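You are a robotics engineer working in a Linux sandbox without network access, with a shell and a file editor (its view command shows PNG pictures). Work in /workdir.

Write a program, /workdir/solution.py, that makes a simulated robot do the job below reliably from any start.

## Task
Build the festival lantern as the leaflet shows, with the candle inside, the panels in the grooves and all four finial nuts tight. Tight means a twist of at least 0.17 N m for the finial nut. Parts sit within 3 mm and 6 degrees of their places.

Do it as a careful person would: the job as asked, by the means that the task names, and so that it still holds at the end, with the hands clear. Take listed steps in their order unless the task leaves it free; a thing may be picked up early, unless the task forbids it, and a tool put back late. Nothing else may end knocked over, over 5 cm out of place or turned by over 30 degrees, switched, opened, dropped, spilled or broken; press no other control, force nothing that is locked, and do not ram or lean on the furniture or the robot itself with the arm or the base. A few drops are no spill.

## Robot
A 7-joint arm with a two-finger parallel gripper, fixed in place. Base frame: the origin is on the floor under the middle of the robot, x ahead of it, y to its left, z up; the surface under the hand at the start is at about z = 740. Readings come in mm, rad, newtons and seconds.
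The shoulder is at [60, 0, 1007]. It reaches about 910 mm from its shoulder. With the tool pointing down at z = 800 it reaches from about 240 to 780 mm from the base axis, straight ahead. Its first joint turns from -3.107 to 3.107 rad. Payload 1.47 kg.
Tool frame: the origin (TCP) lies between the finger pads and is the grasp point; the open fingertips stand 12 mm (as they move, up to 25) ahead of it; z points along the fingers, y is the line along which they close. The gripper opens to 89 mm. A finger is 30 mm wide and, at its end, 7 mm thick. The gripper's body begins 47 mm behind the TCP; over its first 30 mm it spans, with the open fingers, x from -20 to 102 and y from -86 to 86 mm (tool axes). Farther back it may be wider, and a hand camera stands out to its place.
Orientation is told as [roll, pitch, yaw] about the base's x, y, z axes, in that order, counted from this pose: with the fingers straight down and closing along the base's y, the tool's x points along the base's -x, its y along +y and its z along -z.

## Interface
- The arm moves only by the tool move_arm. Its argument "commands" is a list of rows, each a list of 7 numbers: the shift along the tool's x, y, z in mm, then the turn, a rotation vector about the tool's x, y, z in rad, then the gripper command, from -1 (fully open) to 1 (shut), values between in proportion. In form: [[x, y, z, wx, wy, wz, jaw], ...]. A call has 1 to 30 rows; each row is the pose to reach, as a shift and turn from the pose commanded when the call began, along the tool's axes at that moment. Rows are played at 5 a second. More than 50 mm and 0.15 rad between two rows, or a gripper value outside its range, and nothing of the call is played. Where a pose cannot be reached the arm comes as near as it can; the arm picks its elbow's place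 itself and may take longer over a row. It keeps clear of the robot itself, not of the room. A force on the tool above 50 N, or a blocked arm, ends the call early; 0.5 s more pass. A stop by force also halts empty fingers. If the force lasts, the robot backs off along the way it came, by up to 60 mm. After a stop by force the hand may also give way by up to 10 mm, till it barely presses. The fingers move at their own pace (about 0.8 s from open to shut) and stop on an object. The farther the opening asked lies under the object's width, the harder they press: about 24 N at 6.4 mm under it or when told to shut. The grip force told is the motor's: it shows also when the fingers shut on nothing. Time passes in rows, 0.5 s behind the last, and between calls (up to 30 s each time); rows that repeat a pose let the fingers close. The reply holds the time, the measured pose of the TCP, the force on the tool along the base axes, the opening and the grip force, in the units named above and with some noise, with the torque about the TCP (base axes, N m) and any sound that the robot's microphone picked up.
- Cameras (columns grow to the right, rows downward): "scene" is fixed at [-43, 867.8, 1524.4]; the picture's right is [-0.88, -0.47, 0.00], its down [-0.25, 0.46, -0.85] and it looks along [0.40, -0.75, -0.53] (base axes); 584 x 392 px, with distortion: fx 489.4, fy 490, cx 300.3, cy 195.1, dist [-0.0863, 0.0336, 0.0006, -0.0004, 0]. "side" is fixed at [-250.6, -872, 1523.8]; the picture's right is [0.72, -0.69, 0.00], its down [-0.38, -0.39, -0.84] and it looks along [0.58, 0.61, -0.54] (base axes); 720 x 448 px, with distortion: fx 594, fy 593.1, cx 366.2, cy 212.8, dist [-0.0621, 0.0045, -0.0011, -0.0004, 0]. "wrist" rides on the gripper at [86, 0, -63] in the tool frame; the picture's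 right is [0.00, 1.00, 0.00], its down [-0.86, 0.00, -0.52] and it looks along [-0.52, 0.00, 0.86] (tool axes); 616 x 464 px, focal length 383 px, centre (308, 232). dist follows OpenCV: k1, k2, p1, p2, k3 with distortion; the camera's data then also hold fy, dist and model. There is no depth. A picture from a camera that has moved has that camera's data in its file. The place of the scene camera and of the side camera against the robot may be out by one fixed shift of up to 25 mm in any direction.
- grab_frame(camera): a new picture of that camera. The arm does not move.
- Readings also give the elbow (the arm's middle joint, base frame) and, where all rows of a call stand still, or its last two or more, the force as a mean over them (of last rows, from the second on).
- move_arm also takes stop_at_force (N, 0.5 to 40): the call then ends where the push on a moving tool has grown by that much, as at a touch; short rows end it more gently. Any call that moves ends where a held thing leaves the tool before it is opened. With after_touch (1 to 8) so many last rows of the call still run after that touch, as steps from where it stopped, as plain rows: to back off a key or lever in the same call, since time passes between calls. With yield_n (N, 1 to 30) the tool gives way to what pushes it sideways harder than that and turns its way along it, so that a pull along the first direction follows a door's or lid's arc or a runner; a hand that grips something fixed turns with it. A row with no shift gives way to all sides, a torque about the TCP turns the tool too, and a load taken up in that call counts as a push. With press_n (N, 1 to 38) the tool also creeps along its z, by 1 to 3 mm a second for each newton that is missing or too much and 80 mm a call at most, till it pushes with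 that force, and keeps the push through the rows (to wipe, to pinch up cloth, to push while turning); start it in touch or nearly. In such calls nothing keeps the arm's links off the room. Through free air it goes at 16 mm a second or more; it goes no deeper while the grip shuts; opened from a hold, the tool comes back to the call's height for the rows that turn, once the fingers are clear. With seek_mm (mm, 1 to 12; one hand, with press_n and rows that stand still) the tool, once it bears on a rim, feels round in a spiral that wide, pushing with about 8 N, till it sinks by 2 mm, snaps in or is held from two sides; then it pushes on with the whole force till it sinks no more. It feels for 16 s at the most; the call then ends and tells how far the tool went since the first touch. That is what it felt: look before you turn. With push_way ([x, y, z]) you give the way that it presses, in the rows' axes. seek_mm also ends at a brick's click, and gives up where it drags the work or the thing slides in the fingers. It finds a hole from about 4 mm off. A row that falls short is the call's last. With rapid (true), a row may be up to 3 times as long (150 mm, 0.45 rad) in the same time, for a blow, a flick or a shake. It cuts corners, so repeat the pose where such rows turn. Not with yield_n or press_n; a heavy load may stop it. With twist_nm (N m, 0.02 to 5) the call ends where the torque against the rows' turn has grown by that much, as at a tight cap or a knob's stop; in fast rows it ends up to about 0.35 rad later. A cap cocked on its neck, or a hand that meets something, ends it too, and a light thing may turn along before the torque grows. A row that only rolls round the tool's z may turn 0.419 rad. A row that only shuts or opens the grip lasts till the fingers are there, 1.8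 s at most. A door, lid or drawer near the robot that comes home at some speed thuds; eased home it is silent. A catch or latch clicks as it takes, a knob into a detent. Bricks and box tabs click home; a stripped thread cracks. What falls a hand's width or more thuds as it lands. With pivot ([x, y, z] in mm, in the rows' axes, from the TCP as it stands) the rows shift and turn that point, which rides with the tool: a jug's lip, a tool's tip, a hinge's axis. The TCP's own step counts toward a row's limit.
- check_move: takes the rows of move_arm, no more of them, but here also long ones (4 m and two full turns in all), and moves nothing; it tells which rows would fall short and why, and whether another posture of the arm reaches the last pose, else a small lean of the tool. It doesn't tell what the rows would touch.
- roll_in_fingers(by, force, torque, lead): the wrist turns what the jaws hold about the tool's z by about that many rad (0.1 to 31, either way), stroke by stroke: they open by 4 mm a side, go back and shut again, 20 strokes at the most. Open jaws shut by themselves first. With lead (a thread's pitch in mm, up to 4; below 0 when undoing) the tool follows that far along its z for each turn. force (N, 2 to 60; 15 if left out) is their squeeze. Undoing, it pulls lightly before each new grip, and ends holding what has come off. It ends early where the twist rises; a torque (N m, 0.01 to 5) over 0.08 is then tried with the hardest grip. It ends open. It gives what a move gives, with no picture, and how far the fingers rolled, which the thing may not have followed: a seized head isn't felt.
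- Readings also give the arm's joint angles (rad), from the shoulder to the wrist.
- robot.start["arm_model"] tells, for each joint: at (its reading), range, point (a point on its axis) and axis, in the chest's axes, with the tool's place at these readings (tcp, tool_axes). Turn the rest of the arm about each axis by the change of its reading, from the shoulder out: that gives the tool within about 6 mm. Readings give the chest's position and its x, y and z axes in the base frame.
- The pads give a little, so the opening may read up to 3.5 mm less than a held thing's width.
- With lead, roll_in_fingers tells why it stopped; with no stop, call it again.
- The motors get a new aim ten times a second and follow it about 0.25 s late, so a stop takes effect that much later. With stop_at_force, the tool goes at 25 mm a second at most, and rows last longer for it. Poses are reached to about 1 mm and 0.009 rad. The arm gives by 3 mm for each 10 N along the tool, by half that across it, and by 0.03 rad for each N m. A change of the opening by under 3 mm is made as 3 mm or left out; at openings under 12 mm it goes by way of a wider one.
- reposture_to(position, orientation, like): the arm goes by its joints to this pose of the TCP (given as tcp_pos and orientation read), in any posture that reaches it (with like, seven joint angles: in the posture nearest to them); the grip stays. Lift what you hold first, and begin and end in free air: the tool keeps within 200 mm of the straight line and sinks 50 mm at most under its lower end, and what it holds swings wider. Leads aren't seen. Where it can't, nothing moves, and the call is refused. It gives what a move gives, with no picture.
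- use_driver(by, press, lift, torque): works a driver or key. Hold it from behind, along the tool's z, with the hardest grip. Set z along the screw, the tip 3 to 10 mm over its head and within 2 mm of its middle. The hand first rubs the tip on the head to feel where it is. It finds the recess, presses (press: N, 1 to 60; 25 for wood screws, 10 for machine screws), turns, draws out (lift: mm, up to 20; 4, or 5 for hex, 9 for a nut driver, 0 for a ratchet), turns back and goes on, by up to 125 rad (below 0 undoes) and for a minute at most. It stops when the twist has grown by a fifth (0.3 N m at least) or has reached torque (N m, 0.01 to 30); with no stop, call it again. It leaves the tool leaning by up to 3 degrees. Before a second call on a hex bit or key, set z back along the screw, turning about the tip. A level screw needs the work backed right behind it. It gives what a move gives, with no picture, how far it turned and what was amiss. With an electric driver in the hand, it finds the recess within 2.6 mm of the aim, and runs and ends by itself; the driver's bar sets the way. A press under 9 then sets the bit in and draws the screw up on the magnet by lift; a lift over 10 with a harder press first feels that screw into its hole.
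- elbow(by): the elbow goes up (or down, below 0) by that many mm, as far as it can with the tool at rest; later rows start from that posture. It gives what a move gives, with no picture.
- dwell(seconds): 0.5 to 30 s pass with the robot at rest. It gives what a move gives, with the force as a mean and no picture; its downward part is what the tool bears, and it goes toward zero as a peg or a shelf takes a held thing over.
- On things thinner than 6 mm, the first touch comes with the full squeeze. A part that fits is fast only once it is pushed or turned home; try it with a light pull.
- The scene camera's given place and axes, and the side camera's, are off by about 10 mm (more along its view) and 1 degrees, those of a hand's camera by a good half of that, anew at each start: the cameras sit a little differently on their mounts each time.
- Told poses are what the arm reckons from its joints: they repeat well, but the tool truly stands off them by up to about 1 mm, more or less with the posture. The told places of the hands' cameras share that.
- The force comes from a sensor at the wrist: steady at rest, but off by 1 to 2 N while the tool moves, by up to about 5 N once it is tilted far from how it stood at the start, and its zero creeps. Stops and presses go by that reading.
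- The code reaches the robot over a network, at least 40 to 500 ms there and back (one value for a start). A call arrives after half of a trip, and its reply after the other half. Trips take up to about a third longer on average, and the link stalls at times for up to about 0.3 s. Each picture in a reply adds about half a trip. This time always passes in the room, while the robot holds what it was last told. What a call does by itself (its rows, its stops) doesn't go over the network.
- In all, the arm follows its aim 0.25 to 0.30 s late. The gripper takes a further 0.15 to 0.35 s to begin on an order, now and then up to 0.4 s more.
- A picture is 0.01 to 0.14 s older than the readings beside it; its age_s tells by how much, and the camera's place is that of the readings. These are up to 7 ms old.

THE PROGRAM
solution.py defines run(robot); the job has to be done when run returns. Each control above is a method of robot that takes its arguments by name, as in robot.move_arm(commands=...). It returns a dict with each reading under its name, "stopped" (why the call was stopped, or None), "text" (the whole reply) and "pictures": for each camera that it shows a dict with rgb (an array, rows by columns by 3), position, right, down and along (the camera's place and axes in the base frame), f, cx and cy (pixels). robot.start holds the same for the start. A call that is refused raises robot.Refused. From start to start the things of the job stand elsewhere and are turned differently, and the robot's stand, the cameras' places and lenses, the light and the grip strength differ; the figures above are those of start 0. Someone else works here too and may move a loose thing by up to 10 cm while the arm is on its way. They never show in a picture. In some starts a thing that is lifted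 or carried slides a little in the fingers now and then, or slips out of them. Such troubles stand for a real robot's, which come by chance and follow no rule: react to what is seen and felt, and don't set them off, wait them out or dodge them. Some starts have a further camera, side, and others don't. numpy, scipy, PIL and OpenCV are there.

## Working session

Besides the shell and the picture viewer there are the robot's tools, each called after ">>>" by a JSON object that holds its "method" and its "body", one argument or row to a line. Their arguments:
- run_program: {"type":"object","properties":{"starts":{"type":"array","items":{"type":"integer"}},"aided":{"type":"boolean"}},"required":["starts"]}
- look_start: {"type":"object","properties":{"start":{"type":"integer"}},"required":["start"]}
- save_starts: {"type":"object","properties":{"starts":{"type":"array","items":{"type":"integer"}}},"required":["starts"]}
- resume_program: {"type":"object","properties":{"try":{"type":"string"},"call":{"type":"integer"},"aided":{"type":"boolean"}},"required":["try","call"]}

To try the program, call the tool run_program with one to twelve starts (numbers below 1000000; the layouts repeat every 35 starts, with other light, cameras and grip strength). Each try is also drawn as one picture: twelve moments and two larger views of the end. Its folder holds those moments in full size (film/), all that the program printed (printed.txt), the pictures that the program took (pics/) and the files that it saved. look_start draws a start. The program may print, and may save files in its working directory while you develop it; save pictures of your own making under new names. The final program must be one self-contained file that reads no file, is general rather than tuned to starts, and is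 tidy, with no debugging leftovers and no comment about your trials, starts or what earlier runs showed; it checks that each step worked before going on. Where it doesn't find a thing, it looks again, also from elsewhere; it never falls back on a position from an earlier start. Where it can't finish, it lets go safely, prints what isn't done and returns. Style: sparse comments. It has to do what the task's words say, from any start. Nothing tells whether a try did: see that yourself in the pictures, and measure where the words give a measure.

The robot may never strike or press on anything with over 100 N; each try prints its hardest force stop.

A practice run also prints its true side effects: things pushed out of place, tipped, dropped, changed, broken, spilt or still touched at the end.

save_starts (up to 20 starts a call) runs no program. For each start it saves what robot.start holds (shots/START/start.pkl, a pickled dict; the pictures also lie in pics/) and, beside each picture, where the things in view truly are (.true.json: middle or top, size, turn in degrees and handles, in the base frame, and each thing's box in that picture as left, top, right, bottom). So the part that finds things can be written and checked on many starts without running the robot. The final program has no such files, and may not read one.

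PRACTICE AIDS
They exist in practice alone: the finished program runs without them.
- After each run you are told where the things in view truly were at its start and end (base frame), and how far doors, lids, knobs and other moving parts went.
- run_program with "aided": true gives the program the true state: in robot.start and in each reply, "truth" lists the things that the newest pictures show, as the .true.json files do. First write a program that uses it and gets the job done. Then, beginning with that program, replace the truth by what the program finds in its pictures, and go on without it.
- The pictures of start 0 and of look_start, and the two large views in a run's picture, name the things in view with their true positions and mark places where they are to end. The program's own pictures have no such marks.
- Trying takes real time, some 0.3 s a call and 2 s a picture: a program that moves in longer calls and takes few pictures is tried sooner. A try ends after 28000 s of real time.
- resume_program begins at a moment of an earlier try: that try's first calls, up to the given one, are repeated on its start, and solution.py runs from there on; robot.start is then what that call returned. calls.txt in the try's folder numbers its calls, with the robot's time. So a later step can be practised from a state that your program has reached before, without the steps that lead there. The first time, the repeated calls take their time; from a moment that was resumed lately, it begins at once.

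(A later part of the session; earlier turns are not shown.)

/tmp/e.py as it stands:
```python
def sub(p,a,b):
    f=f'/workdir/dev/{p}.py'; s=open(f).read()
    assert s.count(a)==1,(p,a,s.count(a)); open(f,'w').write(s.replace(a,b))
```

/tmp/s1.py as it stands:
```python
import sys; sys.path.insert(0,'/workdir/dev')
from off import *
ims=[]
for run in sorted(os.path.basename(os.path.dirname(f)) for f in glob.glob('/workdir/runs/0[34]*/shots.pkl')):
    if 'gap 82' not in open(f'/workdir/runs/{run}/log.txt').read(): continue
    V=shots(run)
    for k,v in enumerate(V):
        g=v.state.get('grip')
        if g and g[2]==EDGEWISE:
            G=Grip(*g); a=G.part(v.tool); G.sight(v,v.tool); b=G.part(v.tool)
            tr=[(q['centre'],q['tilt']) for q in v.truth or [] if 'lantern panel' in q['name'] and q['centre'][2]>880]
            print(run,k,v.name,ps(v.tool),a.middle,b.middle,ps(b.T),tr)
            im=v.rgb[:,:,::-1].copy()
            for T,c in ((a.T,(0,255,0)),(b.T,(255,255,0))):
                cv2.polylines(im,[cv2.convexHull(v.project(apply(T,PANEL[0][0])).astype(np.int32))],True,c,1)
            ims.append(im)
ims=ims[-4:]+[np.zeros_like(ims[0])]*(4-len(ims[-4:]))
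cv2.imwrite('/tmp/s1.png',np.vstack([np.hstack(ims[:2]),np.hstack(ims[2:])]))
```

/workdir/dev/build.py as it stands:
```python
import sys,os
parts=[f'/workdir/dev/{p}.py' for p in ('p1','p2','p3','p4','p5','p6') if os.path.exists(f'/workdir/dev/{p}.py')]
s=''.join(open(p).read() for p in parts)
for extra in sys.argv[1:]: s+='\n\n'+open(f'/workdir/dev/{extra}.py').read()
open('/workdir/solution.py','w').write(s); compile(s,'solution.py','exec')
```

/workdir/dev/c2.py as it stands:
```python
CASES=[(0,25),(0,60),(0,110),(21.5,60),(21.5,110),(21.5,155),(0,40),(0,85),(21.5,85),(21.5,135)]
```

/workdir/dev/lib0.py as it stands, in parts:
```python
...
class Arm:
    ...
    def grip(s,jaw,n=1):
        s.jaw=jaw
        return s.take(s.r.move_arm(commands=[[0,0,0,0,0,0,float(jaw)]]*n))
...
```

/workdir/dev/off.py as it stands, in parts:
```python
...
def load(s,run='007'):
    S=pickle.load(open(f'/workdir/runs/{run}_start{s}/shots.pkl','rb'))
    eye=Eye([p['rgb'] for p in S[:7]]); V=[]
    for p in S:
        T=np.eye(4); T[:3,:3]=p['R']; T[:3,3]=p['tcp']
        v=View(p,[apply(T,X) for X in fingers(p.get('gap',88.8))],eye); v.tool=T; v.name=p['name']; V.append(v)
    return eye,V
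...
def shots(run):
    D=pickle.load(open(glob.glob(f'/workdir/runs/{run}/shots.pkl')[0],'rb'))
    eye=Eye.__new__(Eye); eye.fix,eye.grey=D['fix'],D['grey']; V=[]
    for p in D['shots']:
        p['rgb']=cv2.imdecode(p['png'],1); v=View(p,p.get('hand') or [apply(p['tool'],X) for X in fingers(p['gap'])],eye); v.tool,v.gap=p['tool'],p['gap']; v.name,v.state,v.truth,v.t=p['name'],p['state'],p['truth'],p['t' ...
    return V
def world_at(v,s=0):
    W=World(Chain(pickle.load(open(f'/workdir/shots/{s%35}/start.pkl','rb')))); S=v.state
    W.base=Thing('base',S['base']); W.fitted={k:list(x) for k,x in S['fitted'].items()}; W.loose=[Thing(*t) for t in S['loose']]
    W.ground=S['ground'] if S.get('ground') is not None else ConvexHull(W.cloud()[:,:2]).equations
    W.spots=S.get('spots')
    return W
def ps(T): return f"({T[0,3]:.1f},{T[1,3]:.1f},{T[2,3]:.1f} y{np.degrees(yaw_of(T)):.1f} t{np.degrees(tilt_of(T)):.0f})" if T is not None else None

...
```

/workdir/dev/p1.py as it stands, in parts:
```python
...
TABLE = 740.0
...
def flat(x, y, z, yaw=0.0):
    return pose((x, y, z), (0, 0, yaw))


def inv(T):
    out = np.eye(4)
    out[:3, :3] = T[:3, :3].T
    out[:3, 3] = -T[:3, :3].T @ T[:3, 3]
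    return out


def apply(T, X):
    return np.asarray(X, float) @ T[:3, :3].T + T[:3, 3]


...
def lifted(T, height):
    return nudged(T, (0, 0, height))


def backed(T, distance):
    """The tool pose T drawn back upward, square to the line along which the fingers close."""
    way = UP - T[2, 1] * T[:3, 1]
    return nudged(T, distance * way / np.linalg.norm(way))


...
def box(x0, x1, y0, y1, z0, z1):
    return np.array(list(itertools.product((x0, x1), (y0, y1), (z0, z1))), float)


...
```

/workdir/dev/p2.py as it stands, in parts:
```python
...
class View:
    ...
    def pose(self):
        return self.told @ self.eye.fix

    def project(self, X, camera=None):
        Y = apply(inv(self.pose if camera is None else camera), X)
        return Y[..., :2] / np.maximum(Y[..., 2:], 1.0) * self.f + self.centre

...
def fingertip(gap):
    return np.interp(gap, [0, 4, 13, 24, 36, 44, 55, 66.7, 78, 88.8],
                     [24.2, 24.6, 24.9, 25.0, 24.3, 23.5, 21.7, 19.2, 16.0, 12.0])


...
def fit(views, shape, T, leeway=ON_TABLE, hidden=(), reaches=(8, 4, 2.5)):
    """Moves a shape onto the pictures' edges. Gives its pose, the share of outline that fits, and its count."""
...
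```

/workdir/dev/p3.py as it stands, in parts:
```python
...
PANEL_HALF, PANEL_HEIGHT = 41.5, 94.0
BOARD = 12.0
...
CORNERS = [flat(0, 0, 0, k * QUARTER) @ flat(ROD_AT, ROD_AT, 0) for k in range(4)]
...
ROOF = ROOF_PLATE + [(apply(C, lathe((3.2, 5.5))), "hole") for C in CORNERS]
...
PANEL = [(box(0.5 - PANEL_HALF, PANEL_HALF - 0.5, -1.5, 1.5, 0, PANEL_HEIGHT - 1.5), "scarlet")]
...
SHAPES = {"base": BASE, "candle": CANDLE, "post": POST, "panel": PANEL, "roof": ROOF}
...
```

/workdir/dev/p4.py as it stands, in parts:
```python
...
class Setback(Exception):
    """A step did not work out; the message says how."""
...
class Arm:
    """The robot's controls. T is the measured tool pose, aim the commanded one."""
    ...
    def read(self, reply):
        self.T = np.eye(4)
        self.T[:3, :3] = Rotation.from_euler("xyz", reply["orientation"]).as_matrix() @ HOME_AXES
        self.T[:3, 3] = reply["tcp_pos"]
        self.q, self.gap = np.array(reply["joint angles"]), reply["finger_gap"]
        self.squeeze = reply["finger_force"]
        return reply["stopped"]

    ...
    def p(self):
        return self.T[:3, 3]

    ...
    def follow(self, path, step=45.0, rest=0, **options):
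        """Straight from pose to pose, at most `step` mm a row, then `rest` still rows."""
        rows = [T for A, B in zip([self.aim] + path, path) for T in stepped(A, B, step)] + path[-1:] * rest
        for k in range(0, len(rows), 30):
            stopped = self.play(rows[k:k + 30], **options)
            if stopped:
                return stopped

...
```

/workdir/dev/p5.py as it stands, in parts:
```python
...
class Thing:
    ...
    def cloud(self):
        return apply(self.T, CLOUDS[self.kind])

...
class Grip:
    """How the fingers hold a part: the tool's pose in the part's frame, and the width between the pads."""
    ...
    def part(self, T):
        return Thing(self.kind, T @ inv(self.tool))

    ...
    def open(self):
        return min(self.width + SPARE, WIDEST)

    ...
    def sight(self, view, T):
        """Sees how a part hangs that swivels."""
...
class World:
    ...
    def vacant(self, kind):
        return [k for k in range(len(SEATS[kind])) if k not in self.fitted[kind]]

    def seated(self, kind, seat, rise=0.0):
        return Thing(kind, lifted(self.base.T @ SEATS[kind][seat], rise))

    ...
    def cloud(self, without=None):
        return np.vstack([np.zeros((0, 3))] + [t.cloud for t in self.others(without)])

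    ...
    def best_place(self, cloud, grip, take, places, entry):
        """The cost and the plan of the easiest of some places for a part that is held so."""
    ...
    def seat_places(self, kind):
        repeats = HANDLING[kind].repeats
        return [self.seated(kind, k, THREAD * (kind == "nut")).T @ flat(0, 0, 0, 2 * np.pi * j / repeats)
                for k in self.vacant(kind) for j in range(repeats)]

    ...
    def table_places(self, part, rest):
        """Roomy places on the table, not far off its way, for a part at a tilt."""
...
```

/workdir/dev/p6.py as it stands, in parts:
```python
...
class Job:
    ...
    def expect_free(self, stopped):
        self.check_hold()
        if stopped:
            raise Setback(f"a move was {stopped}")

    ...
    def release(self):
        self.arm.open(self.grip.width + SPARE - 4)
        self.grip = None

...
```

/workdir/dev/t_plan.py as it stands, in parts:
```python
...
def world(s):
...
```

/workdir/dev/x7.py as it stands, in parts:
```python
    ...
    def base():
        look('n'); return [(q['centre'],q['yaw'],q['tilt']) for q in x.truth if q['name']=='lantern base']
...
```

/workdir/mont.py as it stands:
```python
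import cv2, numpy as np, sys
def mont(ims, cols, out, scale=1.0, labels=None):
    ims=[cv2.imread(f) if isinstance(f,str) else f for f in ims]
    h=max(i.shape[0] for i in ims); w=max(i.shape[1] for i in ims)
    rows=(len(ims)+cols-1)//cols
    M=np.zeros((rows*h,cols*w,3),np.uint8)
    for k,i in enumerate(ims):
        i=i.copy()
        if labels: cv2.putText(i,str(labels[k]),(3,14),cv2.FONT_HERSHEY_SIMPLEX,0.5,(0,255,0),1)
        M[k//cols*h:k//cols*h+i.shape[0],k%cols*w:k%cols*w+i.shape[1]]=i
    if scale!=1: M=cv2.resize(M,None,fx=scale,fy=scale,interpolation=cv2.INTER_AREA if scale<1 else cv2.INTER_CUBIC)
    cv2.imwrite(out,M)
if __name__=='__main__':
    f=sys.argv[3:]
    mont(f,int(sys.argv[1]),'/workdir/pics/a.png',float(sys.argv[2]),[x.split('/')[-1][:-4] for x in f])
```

```bash
cd /workdir && sed -i "s#0\[34\]\*/shots#0[234]*/shots#; s#    V=shots(run)#    try: V=shots(run)\n    except Exception as e: print(run,'x',e); continue#" /tmp/s1.py && python3 /tmp/s1.py 2>&1 | tail -20; sed -n 1,60p runs/046_start9/log.txt | grep -E "take|lower" | cut -c1-160 | head -20
```

```text
020_start0 30 ? (668.8,-115.9,923.6 y-101.3 t120) [ 667.19 -123.07  887.12] [ 668.06 -123.44  889.66] (666.1,-123.4,842.7 y-11.7 t2) [([667.0, -123.0, 888.0], 0)]
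020_start6 30 ? (612.5,281.9,921.8 y118.2 t120) [603.78 297.48 886.88] [602.4  299.1  886.85] (601.4,299.0,839.9 y28.6 t1) [([602.0, 298.0, 885.0], 179)]
022_start9 49 lantern_stands (537.4,430.1,997.0 y17.7 t160) [535.85 429.48 952.82] [537.27 429.83 954.13] (539.1,430.5,907.2 y107.6 t2) [([536.0, 429.0, 953.0], 3)]
027_start9 49 check_lantern (504.1,372.0,997.0 y107.6 t160) [504.46 370.46 952.81] [504.08 371.78 955.48] (504.0,372.5,908.5 y-162.4 t1) [([504.0, 370.0, 953.0], 2)]
027_start9 50 check_hang (504.1,372.0,997.0 y107.6 t160) [504.46 370.46 952.81] [504.08 371.82 955.55] (504.0,372.5,908.6 y-162.4 t1) [([504.0, 370.0, 953.0], 2)]
028_start46 49 check_lantern (499.4,374.8,996.2 y102.2 t170) [499.5  373.75 952.79] [500.   374.15 954.05] (500.3,374.5,907.1 y-167.8 t1) [([500.0, 373.0, 952.0], 1)]
028_start46 50 check_hang (499.4,374.8,996.2 y102.2 t170) [499.5  373.75 952.79] [500.   374.18 954.09] (500.3,374.5,907.1 y-167.8 t0) [([500.0, 373.0, 952.0], 1)]
028_start48 46 check_lantern (439.0,234.2,996.3 y92.9 t170) [439.06 233.06 952.89] [438.74 234.13 954.42] (438.7,236.1,907.5 y-177.1 t2) [([439.0, 233.0, 952.0], 3)]
028_start48 47 check_hang (439.0,234.2,996.3 y92.9 t170) [439.06 233.06 952.89] [438.74 234.13 954.4 ] (438.7,236.1,907.4 y-177.1 t2) [([439.0, 233.0, 952.0], 3)]
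029_start60 46 check_lantern (411.8,398.4,996.4 y132.8 t170) [412.25 397.79 952.98] [412.11 398.88 954.93] (412.6,398.6,907.9 y-137.1 t1) [([413.0, 398.0, 953.0], 0)]
029_start60 47 check_hang (411.8,398.4,996.4 y132.8 t170) [412.25 397.79 952.98] [412.1  398.89 954.95] (412.6,398.6,908.0 y-137.1 t1) [([413.0, 398.0, 953.0], 0)]
046_start25 88 install (412.8,398.5,996.5 y132.9 t170) [413.52 397.73 953.08] [413.63 398.19 954.48] (416.2,395.8,907.6 y-137.1 t4) [([414.0, 397.0, 953.0], 3)]
046_start9 77 install (504.0,372.0,997.4 y107.8 t160) [504.56 370.24 953.22] [503.5  372.29 968.24] (504.2,370.1,921.3 y-162.2 t3) [([504.0, 370.0, 953.0], 3)]
046_start9 99 install (510.1,353.1,987.7 y107.4 t120) [504.62 370.02 952.75] [503.98 371.9  953.31] (504.1,371.9,906.3 y17.7 t0) [([504.0, 371.0, 953.0], 180)]
[79s c42] take base (549.9,464.1,786.4 y17.8 t180) leave (489.9,416.1,786.4 y17.8 t180) early 0 gap 46.8 grip 28.1
[85s c44]   lower True high -0.1 [489.6 415.9 786.3] [ -0.1  -0.6 -11.3] gap 46.8
[117s c66] take candle (357.5,364.7,780.1 y75.0 t180) leave (490.0,415.9,802.1 y17.8 t180) early 0 gap 38.1 grip 27.9
[133s c72]   lower True high 0.4 [490.1 416.5 802.5] [ 0.2 -1.   0.3] gap 38.1
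[159s c88] take post (214.4,472.6,834.0 y110.3 t180) leave (550.4,384.9,844.0 y17.8 t180) early 0 gap 20.1 grip 27.5
[178s c94]   lower True high -0.5 [550.3 384.9 843.5] [ 0.5 -1.1  0.8] gap 20.1
[205s c110] take post (280.1,496.5,834.0 y-159.7 t180) leave (521.1,476.3,844.0 y17.8 t180) early 0 gap 20.1 grip 27.9
[229s c117]   lower True high -0.3 [521.3 476.2 843.7] [ 0.4 -1.2  0.8] gap 20.1
[256s c133] take post (190.1,538.4,834.0 y22.3 t180) leave (458.9,355.6,844.0 y-72.2 t180) early 0 gap 20.1 grip 27.9
[275s c139]   lower True high -0.4 [459.1 355.8 843.6] [ 0.1 -0.9  0.3] gap 20.1
[301s c155] take post (256.3,562.3,834.0 y112.3 t180) leave (429.7,447.0,844.0 y107.8 t180) early 0 gap 20.1 grip 28.0
[318s c161]   lower True high -0.2 [429.7 447.3 843.8] [-0.1 -1.1  0.5] gap 20.1
[344s c177] take panel (598.6,282.0,831.5 y-54.5 t180) leave (535.7,430.6,846.5 y107.8 t180) early 0 gap 2.7 grip 25.2
[373s c185]   lower True high -0.1 [599.  282.3 831.4] [ 0.4 -0.6  0.8] gap 2.7
[448s c235] take panel (597.4,280.4,831.5 y-54.3 t180) leave (535.7,430.6,846.5 y107.8 t180) early 0 gap 2.7 grip 24.5
[471s c242]   lower True high 0.0 [535.8 430.9 846.5] [ 0.1 -1.1  1. ] gap 2.7
[497s c258] take panel (637.8,310.0,831.5 y-54.2 t180) leave (475.4,461.6,846.5 y17.8 t180) early 0 gap 2.7 grip 24.8
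```

```bash
cd /workdir && cat > /tmp/s2.py <<'E'
import sys; sys.path.insert(0,'/workdir/dev')
from off import *
C=[]
for run,k in (('020_start0',30),('020_start6',30),('022_start9',49),('027_start9',49),('028_start46',49),('028_start48',46),('029_start60',46),('046_start25',88),('046_start9',99)):
    v=shots(run)[k]; tr=[np.array(q['centre']) for q in v.truth if 'lantern panel' in q['name'] and q['centre'][2]>880][0]; C.append((v,Grip(*v.state['grip']),tr))
for name,sh in (('model',PANEL),('83x94',[(box(-41.5,41.5,-1.5,1.5,0,94),'scarlet')]),('83x93',[(box(-41.5,41.5,-1.5,1.5,0,93),'scarlet')])):
  for lee in ((0,0,5),(0.15,0.15,5),(2,2,5)):
    out=[]
    for v,G,tr in C:
        T=v.tool; pads,part=T@pose((0,0,fingertip(G.width)-6)),G.part(T).T; v.hand=v.hand[:2]
        shape=[(apply(inv(pads)@part,c),m) for c,m in sh]
        fits=[fit([v],shape,lifted(pads@pose(w=(0,turn,0)),-slid),lee+(0.1,0.1,0),reaches=(14,8,4,2.5)) for slid in (0,5,10) for turn in [0,-0.1,0.1,-0.2,0.2]]
        seen,share,_=max(fits,key=lambda f:f[1]*f[2]); P=Thing('panel',seen@inv(pads)@part)
        n=part[:3,1]*np.sign(part[:3,1]@T[:3,0]); e=P.middle-tr
        out.append(f"{e@n:+.1f}/{(P.T[:3,3]-part[:3,3])@n:+.1f}/{e[2]:+.1f}/{share:.1f}")
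    print(name,lee,' '.join(out))
E
python3 /tmp/s2.py; for r in 027_start9 028_start46 028_start48 029_start60; do grep -A12 "take panel.*gap 82" runs/$r/log.txt | grep -E "lower|in |hang" | cut -c1-110; done
```

```text
model (0, 0, 5) +0.3/+0.8/+1.0/0.9 -0.6/+1.8/+6.7/0.7 +1.4/+3.3/+1.1/1.0 +0.8/+1.2/+1.2/0.8 +1.0/+0.5/+1.9/0.9 +1.6/+3.5/+3.0/0.9 +0.1/-0.7/+0.4/0.7 -1.1/-4.7/-1.6/0.6 -0.6/+1.4/+8.4/0.7
model (0.15, 0.15, 5) +0.4/+0.8/+0.7/0.9 -0.4/+1.8/+6.0/0.7 +1.4/+3.3/+1.1/0.9 +1.1/+1.4/+1.6/0.9 +1.1/+0.5/+2.0/0.9 +1.5/+3.5/+2.9/0.9 +0.3/-0.7/+0.6/0.7 -1.1/-4.7/-1.5/0.6 -0.5/+1.5/+7.6/0.7
model (2, 2, 5) +0.2/+0.6/+1.7/0.9 +0.8/+2.6/+1.9/0.9 +1.5/+3.3/+1.1/0.9 +1.7/+1.9/+2.5/1.0 +1.1/+0.6/+2.1/0.9 +1.1/+3.2/+2.4/1.0 +1.3/+0.1/+1.9/1.0 +1.1/-3.1/+1.5/0.9 +0.9/+2.2/+0.3/0.9
83x94 (0, 0, 5) +0.4/+0.9/-0.3/0.9 -0.5/+2.0/+5.4/0.7 +1.2/+2.8/-0.4/0.9 +0.7/+0.9/-0.2/0.9 +0.9/+0.1/+0.6/0.9 +1.3/+3.0/+1.6/0.8 -0.2/-1.4/-1.1/0.8 -1.4/-5.3/-3.0/0.7 -0.5/+1.5/+7.0/0.7
83x94 (0.15, 0.15, 5) +0.5/+0.9/-1.0/0.9 -0.4/+2.1/+4.9/0.7 +1.1/+2.7/-0.6/0.9 +0.7/+0.9/-0.1/0.9 +0.8/+0.0/+0.5/0.9 +1.2/+2.9/+1.3/0.8 -0.1/-1.3/-0.9/0.8 -1.3/-5.2/-2.9/0.7 -0.4/+1.6/+6.5/0.7
83x94 (2, 2, 5) +0.5/+0.9/-1.5/0.9 +1.1/+3.0/-0.2/0.9 +0.7/+2.4/-1.1/0.9 +0.9/+1.1/+0.2/1.0 +0.4/-0.2/-0.1/0.9 +0.3/+2.2/+0.1/1.0 +0.4/-0.8/-0.2/0.9 +0.3/-4.1/-0.7/0.9 +1.2/+2.5/-2.3/0.9
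83x93 (0, 0, 5) +0.4/+0.8/+0.6/0.9 -0.6/+1.9/+6.2/0.7 +1.4/+3.2/+0.7/0.8 +0.9/+1.3/+0.8/1.0 +1.1/+0.5/+1.6/0.9 +1.5/+3.4/+2.6/0.7 -0.0/-0.9/-0.1/0.9 -1.3/-5.0/-2.1/0.7 +4.7/+15.1/+20.2/0.7
83x93 (0.15, 0.15, 5) +0.5/+0.9/-0.0/0.9 -0.5/+1.9/+5.8/0.7 +1.2/+3.1/+0.3/0.9 +0.9/+1.3/+0.8/1.0 +0.9/+0.4/+1.4/0.9 +1.3/+3.4/+2.3/0.8 +0.1/-0.8/+0.0/1.0 -1.1/-4.9/-2.0/0.6 -0.4/+1.5/+7.2/0.7
83x93 (2, 2, 5) +0.5/+0.8/-0.5/1.0 +1.2/+2.9/+0.1/0.9 +0.7/+2.7/-0.5/0.9 +0.9/+1.3/+0.9/1.0 +0.4/+0.0/+0.6/0.9 +0.3/+2.5/+0.8/0.9 +0.4/-0.5/+0.4/1.0 +0.3/-3.8/+0.1/0.9 +1.1/+2.3/-1.3/0.9
[496s c257]   lower True high 99.9 [504.2 372.1 953.1] [ 0.2 -1.4  1.6] gap 82.8
[501s c260]   lower True high 99.8 [505.6 372.6 953. ] [ 0.3 -0.9  0.4] gap 82.8
[507s c263]   lower False high 48.8 [504.6 373.2 902. ] [-0.1 -1.   0.1] gap 82.8
[507s c263] in 48.8 bias [0.3 0.6 0. ]
[525s c270]   lower True high 0.7 [505.7 372.  885.9] [-0.1 -0.9  2.5] gap 0.0
[491s c255]   lower False high 46.3 [500.4 374.3 902.6] [-0.5  0.7  0.2] gap 82.7
[491s c255] in 46.3 bias [0. 0. 0.]
[506s c261]   lower True high -0.4 [500.6 374.1 884.8] [-0.7  0.7  1.2] gap 0.0
[512s c230]   lower False high 45.4 [439.2 234.2 900.7] [-0.5  0.5  0. ] gap 82.8
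[512s c230] in 45.4 bias [0. 0. 0.]
[530s c237]   lower True high 0.6 [439.9 233.7 885.8] [-1.1  0.2  1.2] gap 0.0
[473s c236]   lower True high 95.5 [412.3 399.  952.6] [0.1 0.2 1.2] gap 82.8
[478s c239]   lower False high 45.1 [413.3 399.  902.2] [ 0.1  0.1 -0.2] gap 82.8
[478s c239] in 45.1 bias [0.7 0.  0. ]
[494s c246]   lower True high 0.5 [413.5 399.2 885.7] [ 0.3 -0.1  1. ] gap 0.0
```

```bash
cd /workdir && python3 - <<'E'
import sys; sys.path.insert(0,'/tmp')
from e import sub
sub('p5','''        shape = [(apply(inv(pads) @ part, corners), material) for corners, material in SHAPES[self.kind]]
        leeway, turns = {"roof": ((3, 3, 5, 0.02, 0.02, 0.1), [0]),
                         "panel": ((2, 2, 5, 0.1, 0.1, 0), [0, -0.1, 0.1, -0.2, 0.2])}[self.kind]
''','''        shape, leeway, turns = {"roof": (ROOF, (3, 3, 5, 0.02, 0.02, 0.1), [0]),
                                "panel": (PANEL_CLOSE_UP, (2, 2, 5, 0.1, 0.1, 0), [0, -0.1, 0.1, -0.2, 0.2])}[self.kind]
        shape = [(apply(inv(pads) @ part, corners), material) for corners, material in shape]
''')
sub('p3','''POST_SEATS = ''','''PANEL_CLOSE_UP = [(box(-PANEL_HALF, PANEL_HALF, -1.5, 1.5, 0, PANEL_HEIGHT - 0.5), "scarlet")]
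POST_SEATS = ''')
sub('p6','''            places = world.table_places(self.grip.part(self.arm.T), rest)
            plan = world.best_place(world.cloud(), self.grip, None, places, 0)[1]
''','''            places = world.table_places(self.grip.part(self.arm.T), rest)
            places += [T @ flat(0, 0, 0, np.pi) for T in places]
            plan = world.best_place(world.cloud(), self.grip, None, places, 0)[1]
''')
E
cat > dev/x13.py <<'E'
def run(robot):
    import pickle
    s0=pickle.load(open('/workdir/shots/9/start.pkl','rb'))
    if 'tcp_pos' not in robot.start: robot.start.update(robot.dwell(seconds=0.5))
    for k in ('arm_model','chest position'): robot.start.setdefault(k,s0[k])
    A=Arm(robot); T=A.aim
    def w(n):
        print(n,A.p.round(1),[robot.dwell(seconds=s)['wrist_force'][2] for s in (0.5,0.5,1,1,2,2)],robot.dwell(seconds=1)['wrist_torque'])
    w('open'); A.open(0); w('shut')
    A.follow([lifted(T,25)],step=8); w('up25')
    A.follow([T],step=8); w('down')
    P=flat(720.8,369.8,752,np.radians(126.1))
    for lean in (-0.04,0.04):
        U=P@pose(w=(lean,0,0))@inv(P)@T
        A.follow([U],step=8); w(f'lean{lean}')
        A.follow([lifted(U,25)],step=8); w('up25')
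        robot.grab_frame(camera='wrist')
        if lean<0: break
E
python3 dev/build.py x13
```

```text
(no output)
```

>>> {"method": "resume_program", "body": {
  "try": "046_start9",
  "call": 354
}}

```text
start 9: the program ran to its end; ended at 755 s after 48 calls; force stops 0; side effects: lantern panel3 is still touched; picture: runs/047_start9/film.png
truly, at the start (base frame, mm): lantern base middle [550.0, 464.0, 810.0], turned -72.0 degrees; electric candle middle [357.0, 364.0, 774.0], turned 21.0 degrees; lantern roof middle [402.0, 643.0, 767.0], turned -172.0 degrees; grooved post middle [256.0, 562.0, 802.0], turned -70.0 degrees; grooved post middle [280.0, 496.0, 802.0], turned 20.0 degrees; grooved post middle [190.0, 538.0, 802.0], turned 110.0 degrees; grooved post middle [214.0, 472.0, 802.0], turned -160.0 degrees; lantern panel middle [599.0, 282.0, 799.0], turned -55.0 degrees; lantern panel middle [640.0, 311.0, 799.0], turned -55.0 degrees; lantern panel middle [680.0, 340.0, 799.0], turned -55.0 degrees; lantern panel middle [721.0, 369.0, 799.0], turned -55.0 degrees; finial nut middle [462.0, 277.0, 752.0], turned 56.0 degrees; finial nut middle [569.0, 97.0, 752.0], turned -35.0 degrees; finial nut middle [743.0, 180.0, 752.0], turned 165.0 degrees; finial nut middle [793.0, 270.0, 752.0], turned -26.0 degrees; post holder middle [235.0, 517.0, 755.0], turned -70.0 degrees
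truly, at the end (base frame, mm): lantern base middle [490.0, 416.0, 810.0], turned -72.0 degrees; electric candle middle [490.0, 416.0, 796.0], turned -37.0 degrees; lantern roof middle [402.0, 643.0, 767.0], turned -172.0 degrees; grooved post middle [430.0, 447.0, 812.0], turned -72.0 degrees; grooved post middle [521.0, 476.0, 812.0], turned -161.0 degrees; grooved post middle [459.0, 355.0, 812.0], turned 19.0 degrees; grooved post middle [550.0, 385.0, 812.0], turned 109.0 degrees; lantern panel middle [535.0, 431.0, 814.0], turned 108.0 degrees; lantern panel middle [475.0, 461.0, 814.0], turned 18.0 degrees; lantern panel middle [444.0, 401.0, 814.0], turned 108.0 degrees; lantern panel middle [719.0, 369.0, 824.0], turned -54.0 degrees; finial nut middle [462.0, 277.0, 752.0], turned 56.0 degrees; finial nut middle [569.0, 97.0, 752.0], turned -35.0 degrees; finial nut middle [743.0, 180.0, 752.0], turned 165.0 degrees; finial nut middle [793.0, 270.0, 752.0], turned -26.0 degrees; panel holder middle [658.0, 324.0, 753.0], turned -54.0 degrees
open [722.  370.8 842.9] [0.3, 0.3, 0.4, 0.4, 0.5, 0.5] [0.14, 0.03, 0.05]
shut [721.9 370.7 843.3] [0.5, 0.5, 0.5, 0.6, 0.5, 0.6] [0.15, 0.03, 0.06]
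up25 [722.3 371.1 868.3] [-1.9, -1.7, -1.8, -1.9, -1.8, -1.8] [0.27, -0.05, 0.09]
down [722.4 370.9 844.6] [0.4, 0.4, 0.4, 0.2, -0.1, -0.1] [0.17, 0.04, 0.06]
lean-0.04 [719.6 368.6 844. ] [0.2, 0.0, 0.3, 0.2, 0.2, 0.2] [0.18, 0.01, 0.08]
up25 [719.2 368.4 868.4] [0.0, 0.0, -0.1, 0.2, 0.0, 0.0] [0.09, 0.11, 0.07]
```

```bash
cd /workdir && python3 - <<'E'
import sys; sys.path.insert(0,'/tmp')
from e import sub
sub('p6','''stop_at_force=5))
        arm.open(0)
''','''stop_at_force=5))
        tare = arm.load()
        arm.open(0)
''')
sub('p6','''        if part.kind == "panel" and part.upright and abs(part.T[2, 3] - TABLE - BOARD) < 4:
            self.free_slot = part.T
        self.grip, world.loose = grip, [t for t in world.loose if t is not part]
        self.expect_free(arm.follow([backed(plan.take, lift)], step=8))
''','''        self.grip, world.loose = grip, [t for t in world.loose if t is not part]
        if part.kind == "panel" and part.upright and abs(part.T[2, 3] - TABLE - BOARD) < 4:
            return self.draw_out(part.T, tare)
        self.expect_free(arm.follow([backed(plan.take, lift)], step=8))

    def draw_out(self, slot, tare):
        """Lifts the held panel out of the rack, and rocks it free if the rack comes up with it."""
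        for lean in (0, 0.04, -0.04):
            T = slot @ pose(w=(lean, 0, 0)) @ self.grip.tool
            self.expect_free(self.arm.follow([T, lifted(T, 25)], step=8))
            if self.arm.load() - tare < 1.3:
                self.free_slot = slot
                return
            self.expect_free(self.arm.follow([T], step=4))
        self.release()
        raise Setback("the panel sticks in its rack")
''')
sub('p4','''    def open(self, gap):
''','''    def load(self):
        """The downward force on the tool at rest."""
        reply = self.robot.dwell(seconds=0.5)
        self.read(reply)
        return -reply["wrist_force"][2]

    def open(self, gap):
''')
sub('p5','''            if early < leeway and leave[2, 2] < -0.45:''','''            if early < leeway + 4 * (take is None) and leave[2, 2] < -0.45:''')
E
grep -n "best_place" dev/p5.py dev/p6.py; python3 - <<'E'
import pickle
S=pickle.load(open('/workdir/runs/046_start9/states.pkl','rb'))
print([(k,v['what'][:20]) for k,v in S.items() if k>290])
E
```

```text
dev/p5.py:486:    def best_place(self, cloud, grip, take, places, entry):
dev/p5.py:515:                    more, plan = self.best_place(cloud, grip, take, places, entry)
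dev/p5.py:561:                  if abs(T[2, 1]) < 0.1 and self.best_place(cloud, grip, None, *goals)[1]]
dev/p6.py:198:            plan = world.best_place(world.cloud(), self.grip, None, places, SLOT_DEPTH)[1]
dev/p6.py:204:            plan = world.best_place(world.cloud(), self.grip, None, places, 0)[1]
dev/p6.py:265:        plan = world.best_place(world.cloud(), grip, None, world.seat_places(grip.kind), entry)[1]
[(302, 'if before: before(se'), (310, 'try: r=f(self,*a,**k'), (344, 'if before: before(se'), (356, 'if before: before(se'), (457, 'try: r=f(self,*a,**k'), (491, 'if before: before(se'), (533, 'if before: before(se')]
```

```bash
cd /workdir && python3 - <<'E'
import sys; sys.path.insert(0,'/tmp')
from e import sub
sub('p5','''early < leeway + 4 * (take is None) and''','''early < leeway + slack and''')
sub('p5','''def best_place(self, cloud, grip, take, places, entry):''','''def best_place(self, cloud, grip, take, places, entry, slack=0):''')
sub('p6','''world.seat_places(grip.kind), entry)[1]''','''world.seat_places(grip.kind), entry, slack=4)[1]''')
E
echo "CAP=2400; MISS=4; NOSCREW=True; RESUME=('046_start9',344); STOP={9:9}" > dev/c2.py; python3 dev/build.py dbg c2
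```

```text
(no output)
```

>>> {"method": "resume_program", "body": {
  "try": "046_start9",
  "call": 344,
  "aided": true
}}

```text
start 9: the program ran to its end; ended at 721 s after 38 calls; force stops 0; side effects: none; picture: runs/048_start9/film.png
truly, at the start (base frame, mm): lantern base middle [550.0, 464.0, 810.0], turned -72.0 degrees; electric candle middle [357.0, 364.0, 774.0], turned 21.0 degrees; lantern roof middle [402.0, 643.0, 767.0], turned -172.0 degrees; grooved post middle [256.0, 562.0, 802.0], turned -70.0 degrees; grooved post middle [280.0, 496.0, 802.0], turned 20.0 degrees; grooved post middle [190.0, 538.0, 802.0], turned 110.0 degrees; grooved post middle [214.0, 472.0, 802.0], turned -160.0 degrees; lantern panel middle [599.0, 282.0, 799.0], turned -55.0 degrees; lantern panel middle [640.0, 311.0, 799.0], turned -55.0 degrees; lantern panel middle [680.0, 340.0, 799.0], turned -55.0 degrees; lantern panel middle [721.0, 369.0, 799.0], turned -55.0 degrees; finial nut middle [462.0, 277.0, 752.0], turned 56.0 degrees; finial nut middle [569.0, 97.0, 752.0], turned -35.0 degrees; finial nut middle [743.0, 180.0, 752.0], turned 165.0 degrees; finial nut middle [793.0, 270.0, 752.0], turned -26.0 degrees; post holder middle [235.0, 517.0, 755.0], turned -70.0 degrees
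truly, at the end (base frame, mm): lantern base middle [490.0, 416.0, 810.0], turned -72.0 degrees; electric candle middle [490.0, 416.0, 796.0], turned -37.0 degrees; lantern roof middle [402.0, 643.0, 767.0], turned -172.0 degrees; grooved post middle [430.0, 447.0, 812.0], turned -72.0 degrees; grooved post middle [521.0, 476.0, 812.0], turned -161.0 degrees; grooved post middle [459.0, 355.0, 812.0], turned 17.0 degrees; grooved post middle [550.0, 385.0, 812.0], turned 108.0 degrees; lantern panel middle [535.0, 431.0, 814.0], turned 108.0 degrees; lantern panel middle [475.0, 461.0, 814.0], turned 18.0 degrees; lantern panel middle [444.0, 401.0, 814.0], turned 107.0 degrees; lantern panel middle [505.0, 370.0, 814.0], turned 18.0 degrees; finial nut middle [462.0, 277.0, 752.0], turned 56.0 degrees; finial nut middle [569.0, 97.0, 752.0], turned -35.0 degrees; finial nut middle [743.0, 180.0, 752.0], turned 165.0 degrees; finial nut middle [793.0, 270.0, 752.0], turned -26.0 degrees; panel holder middle [659.0, 324.0, 753.0], turned -54.0 degrees
END {'candle': 1, 'post': 4, 'panel': 4, 'roof': 0, 'nut': 0} tight 0 721s real 74s cpu 2
```

```bash
cd /workdir && cut -c1-180 runs/048_start9/log.txt; grep -c dwell runs/048_start9/calls.txt
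```

```text
[658s c350] examine 2 panel (720.7,369.9,752.0 y126.1 t0) [720.7 369.9 799. ] TRUE [720.0, 370.0, 799.0] y-54.0 t3
[661s c353]   recheck 3 (720.3,369.9,752.0 y125.9 t0) 0.4
[682s c364] take panel (722.1,371.0,843.2 y36.1 t160) leave (504.1,371.9,858.2 y107.8 t160) early 45 gap 82.8 grip 27.7
[687s c366]   drift [-0.4, 0.03, 0.47, 0.01, -0.15, -0.03, 0.1] [186.2, 45.9, 1273.0]
[687s c367]   thought (504.4,370.0,905.8 y-162.5 t0)
[687s c367]   seen (505.2,368.2,906.1 y-162.5 t4) TRUE [504.0, 370.0, 953.0] y18.0 t3
[690s c369]   drift [-0.42, 0.03, 0.48, 0.01, -0.15, -0.04, 0.09] [185.1, 41.1, 1274.0]
[698s c372]   lower False high 45.8 [505.  368.7 903.7] [ 0.1 -1.5  0.3] gap 82.8
[698s c372] in 45.8 offset [0. 0. 0.] bias [0. 0. 0.]
[716s c379]   lower True high 0.8 [505.4 371.4 886. ] [-0.2 -1.6  1.5] gap 0.0
[717s c380] excess 0.8
4
```

```bash
cd /workdir && echo "CAP=2400; MISS=5; NOSCREW=True; RESUME=('046_start9',533); STOP={9:9}; FAILS={9:[('panel',True)]}
_ld=_load
def _load(J,S): _ld(J,S); J.misses=0" > dev/c2.py; python3 dev/build.py dbg c2
```

```text
(no output)
```

>>> {"method": "resume_program", "body": {
  "try": "046_start9",
  "call": 533,
  "aided": true
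}}

```text
start 9: the program ran to its end; ended at 1085 s after 78 calls; force stops 0; side effects: none; picture: runs/049_start9/film.png
truly, at the start (base frame, mm): lantern base middle [550.0, 464.0, 810.0], turned -72.0 degrees; electric candle middle [357.0, 364.0, 774.0], turned 21.0 degrees; lantern roof middle [402.0, 643.0, 767.0], turned -172.0 degrees; grooved post middle [256.0, 562.0, 802.0], turned -70.0 degrees; grooved post middle [280.0, 496.0, 802.0], turned 20.0 degrees; grooved post middle [190.0, 538.0, 802.0], turned 110.0 degrees; grooved post middle [214.0, 472.0, 802.0], turned -160.0 degrees; lantern panel middle [599.0, 282.0, 799.0], turned -55.0 degrees; lantern panel middle [640.0, 311.0, 799.0], turned -55.0 degrees; lantern panel middle [680.0, 340.0, 799.0], turned -55.0 degrees; lantern panel middle [721.0, 369.0, 799.0], turned -55.0 degrees; finial nut middle [462.0, 277.0, 752.0], turned 56.0 degrees; finial nut middle [569.0, 97.0, 752.0], turned -35.0 degrees; finial nut middle [743.0, 180.0, 752.0], turned 165.0 degrees; finial nut middle [793.0, 270.0, 752.0], turned -26.0 degrees; post holder middle [235.0, 517.0, 755.0], turned -70.0 degrees
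truly, at the end (base frame, mm): lantern base middle [490.0, 415.0, 810.0], turned -72.0 degrees; electric candle middle [490.0, 415.0, 796.0], turned -37.0 degrees; lantern roof middle [402.0, 643.0, 767.0], turned -172.0 degrees; grooved post middle [429.0, 447.0, 812.0], turned -73.0 degrees; grooved post middle [521.0, 476.0, 812.0], turned -161.0 degrees; grooved post middle [458.0, 355.0, 812.0], turned 18.0 degrees; grooved post middle [550.0, 385.0, 812.0], turned 108.0 degrees; lantern panel middle [535.0, 430.0, 814.0], turned 108.0 degrees; lantern panel middle [475.0, 461.0, 814.0], turned 17.0 degrees; lantern panel middle [443.0, 401.0, 814.0], turned 108.0 degrees; lantern panel middle [639.0, 374.0, 741.0], turned -16.0 degrees; finial nut middle [460.0, 278.0, 752.0], turned 65.0 degrees; finial nut middle [569.0, 97.0, 752.0], turned -35.0 degrees; finial nut middle [743.0, 180.0, 752.0], turned 165.0 degrees; finial nut middle [793.0, 270.0, 752.0], turned -26.0 degrees; panel holder middle [515.0, 249.0, 763.0], turned -15.0 degrees
Setback: TEST ('panel', True)
END {'candle': 1, 'post': 4, 'panel': 4, 'roof': 0, 'nut': 0} tight 0 1085s real 155s cpu 12
```

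```bash
cd /workdir && cut -c1-180 runs/049_start9/log.txt
```

```text
[948s c536] !! SETBACK in advance TEST ('panel', True) (509.9,353.2,987.8 y107.5 t120) gap 82.8
[956s c538]   drift [-0.29, 0.01, 0.3, -0.01, -0.05, 0.03, 0.03] [109.1, 81.9, 1289.2]
[960s c539]   lower True high 1.2 [285.6 363.8 760.6] [-0.2 -1.6  1.2] gap 82.8
[962s c541] set down (366.8,355.2,741.5 y84.2 t90)
[987s c563]   lantern 7 (489.5,416.1,740.0 y17.6 t0) d0.7 share 0.78/456
[1003s c575]   locate 11 panel (273.4,365.2,741.5 y84.0 t90) [320.2 360.3 741.5] TRUE [319.0, 360.0, 741.0] y-96.0 t90
[1003s c575] survey 11 base (490.0,415.9,740.0 y17.8 t0) leaflet(682,560) roof(401,642) post rack(236,516) nut board(779,162) panel rack(515,249) nut(743,180) nut(791,270) nut(461,
[1028s c587]   locate 15 panel (366.9,355.6,741.5 y84.1 t90) [320.1 360.4 741.5] TRUE [319.0, 360.0, 741.0] y-96.0 t90
[1028s c587] examine 15 panel (366.9,355.6,741.5 y84.1 t90) [320.1 360.4 741.5] TRUE [319.0, 360.0, 741.0] y-96.0 t90
[1044s c594] take panel (285.4,363.9,759.4 y174.1 t150) leave (510.1,353.1,848.9 y107.8 t120) early 56 gap 82.8 grip 27.8
[1052s c597]   thought (504.4,370.3,906.5 y17.9 t0)
[1052s c597]   seen (503.8,371.9,904.8 y17.9 t0) TRUE [504.0, 371.0, 954.0] y-162.0 t180
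[1061s c601]   lower False high 55.0 [511.1 351.6 905.5] [-0.2 -1.3 -0.2] gap 82.8
[1061s c601] in 55.0 offset [0. 0. 0.] bias [0. 0. 0.]
[1080s c608]   lower True high 0.3 [505.1 371.  885.5] [ 0.2 -1.6  0.6] gap 0.0
[1081s c609] excess 0.3
```

View /workdir/runs/049_start9/film.png

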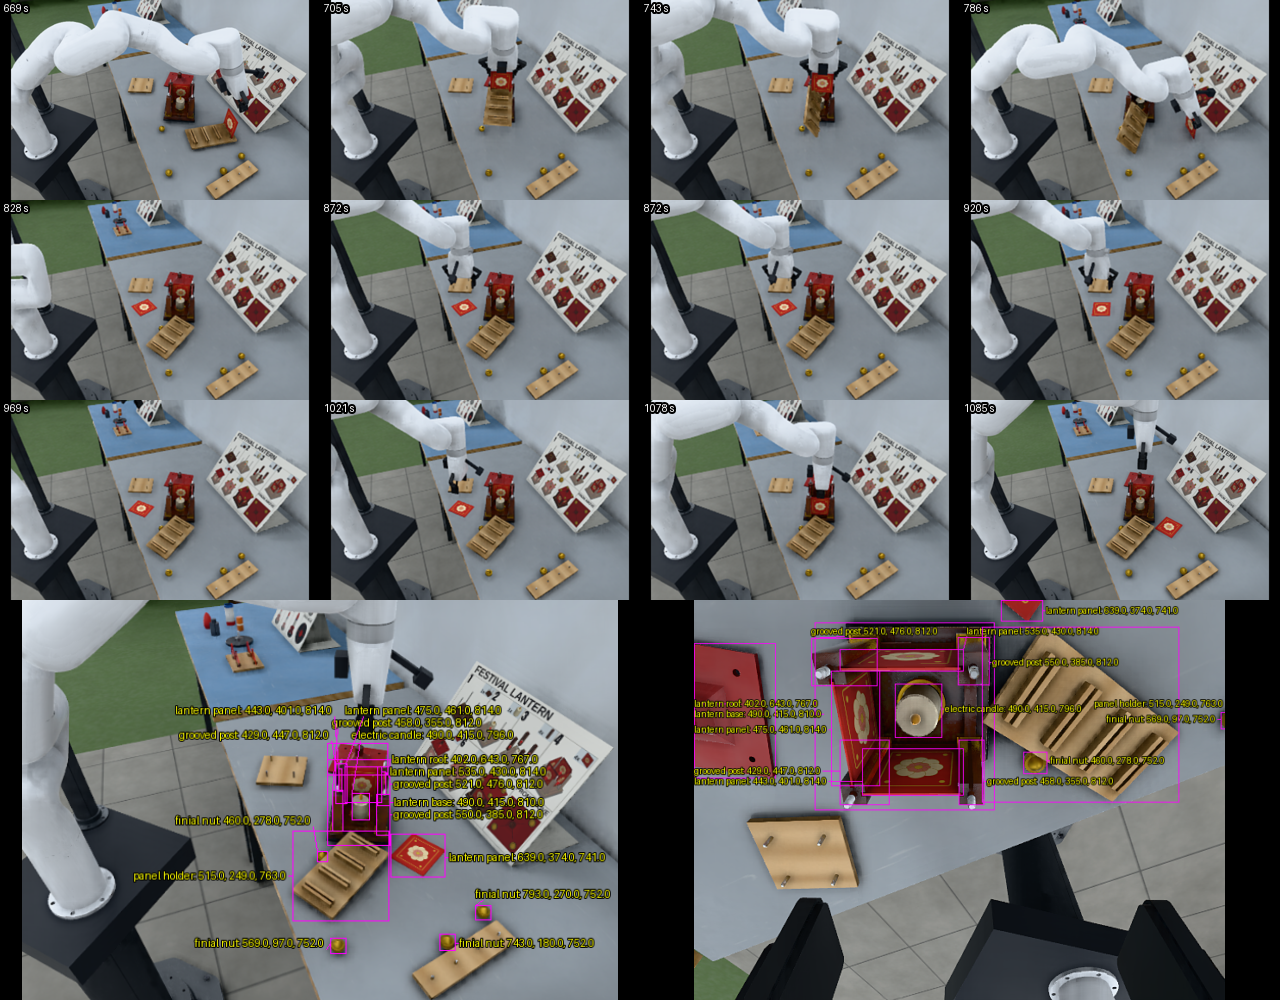

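```bash
cd /workdir && tail -n 18 runs/049_start9/calls.txt; ls runs/049_start9/film
```

```text
594 1044.1 s move_arm
595 1051.0 s move_arm
596 1051.8 s move_arm
597 1051.9 s grab_frame
598 1053.1 s move_arm
599 1053.9 s move_arm
600 1054.8 s move_arm
601 1061.2 s move_arm
602 1062.4 s move_arm
603 1063.9 s move_arm
604 1065.9 s move_arm
605 1069.5 s reposture_to
606 1071.6 s move_arm
607 1078.2 s move_arm
608 1079.9 s move_arm
609 1080.7 s move_arm
610 1082.7 s move_arm
611 1084.9 s move_arm
00_669s.png
01_705s.png
02_743s.png
03_786s.png
04_828s.png
05_872s.png
06_872s.png
07_920s.png
08_969s.png
09_1021s.png
10_1078s.png
11_1085s.png
```

```bash
cd /workdir && python3 - <<'E'
import sys; sys.path.insert(0,'/workdir/dev')
from off import *
a=cv2.imread('runs/049_start9/film/10_1078s.png'); print(a.shape)
h,w=a.shape[:2]; a=a[int(h*.25):int(h*.8),int(w*.42):int(w*.78)]; a=cv2.resize(a,None,fx=464/a.shape[0],fy=464/a.shape[0],interpolation=cv2.INTER_CUBIC)
V=shots('049_start9'); v=V[-1]; G=Grip(*v.state['grip']); A=G.part(v.tool); G.sight(v,v.tool); B=G.part(v.tool)
im=v.rgb[:,:,::-1].copy()
for T,c in ((A.T,(0,255,0)),(B.T,(255,255,0))):
    cv2.polylines(im,[cv2.convexHull(v.project(apply(T,PANEL_CLOSE_UP[0][0])).astype(np.int32))],True,c,1)
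W=world_at(v,9)
for C in CORNERS: cv2.circle(im,tuple(v.project(apply(W.base.T@C,(0,0,141))).round().astype(int)),2,(255,0,0),-1)
print(ps(W.base.T),[q for q in v.truth if q['name']=='lantern base'][0]['centre'],ps(W.seated('panel',W.vacant('panel')[0]).T))
print([(q['centre'],q['yaw']) for q in v.truth if 'post' in q['name']])
cv2.imwrite('/tmp/s1.png',np.hstack([a[:464],im]))
E
```

```text
(400, 640, 3)
(490.0,415.9,740.0 y17.8 t0) [490.0, 415.0, 810.0] (504.6,370.2,767.0 y-162.2 t0)
[([430.0, 447.0, 812.0], -72.0), ([521.0, 476.0, 812.0], -161.0), ([458.0, 355.0, 812.0], 15.0), ([550.0, 384.0, 812.0], 109.0)]
```

View /tmp/s1.png

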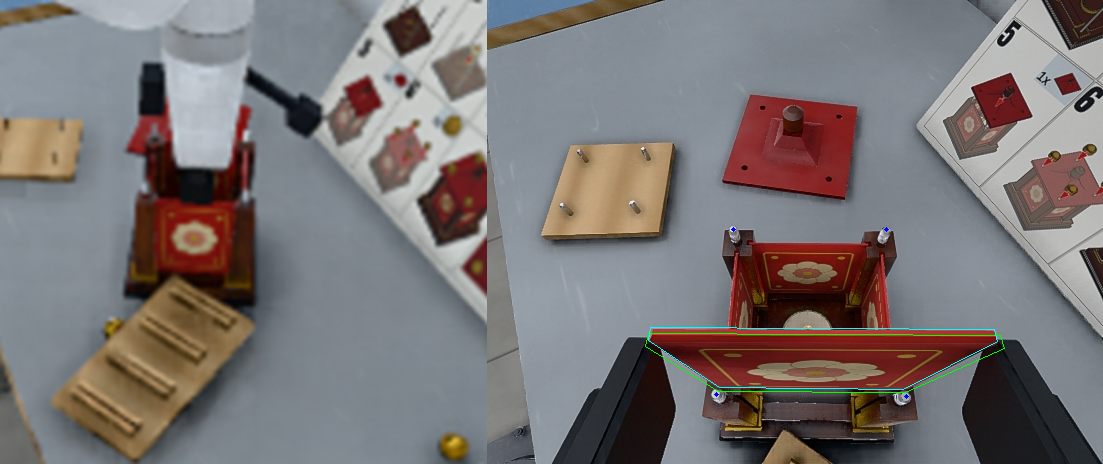

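```bash
cd /workdir && cat > dev/x13.py <<'E'
def run(robot):
    import pickle
    s0=pickle.load(open('/workdir/shots/9/start.pkl','rb'))
    if 'tcp_pos' not in robot.start: robot.start.update(robot.dwell(seconds=0.5))
    for k in ('arm_model','chest position'): robot.start.setdefault(k,s0[k])
    A=Arm(robot); T=A.aim; A.jaw=1.0
    print(robot.start['text'][:600])
    def w(n):
        r=robot.grab_frame(camera='wrist')
        print(n,A.p.round(1),A.gap,A.load(),[(q['centre'],q['yaw'],q['tilt']) for q in r['truth'] if 'lantern panel' in q['name']])
    w('start')
    for h in (12,40,100,150):
        A.follow([lifted(T,h)],step=12 if h<20 else 25); w(h)
E
python3 dev/build.py x13
```

```text
(no output)
```

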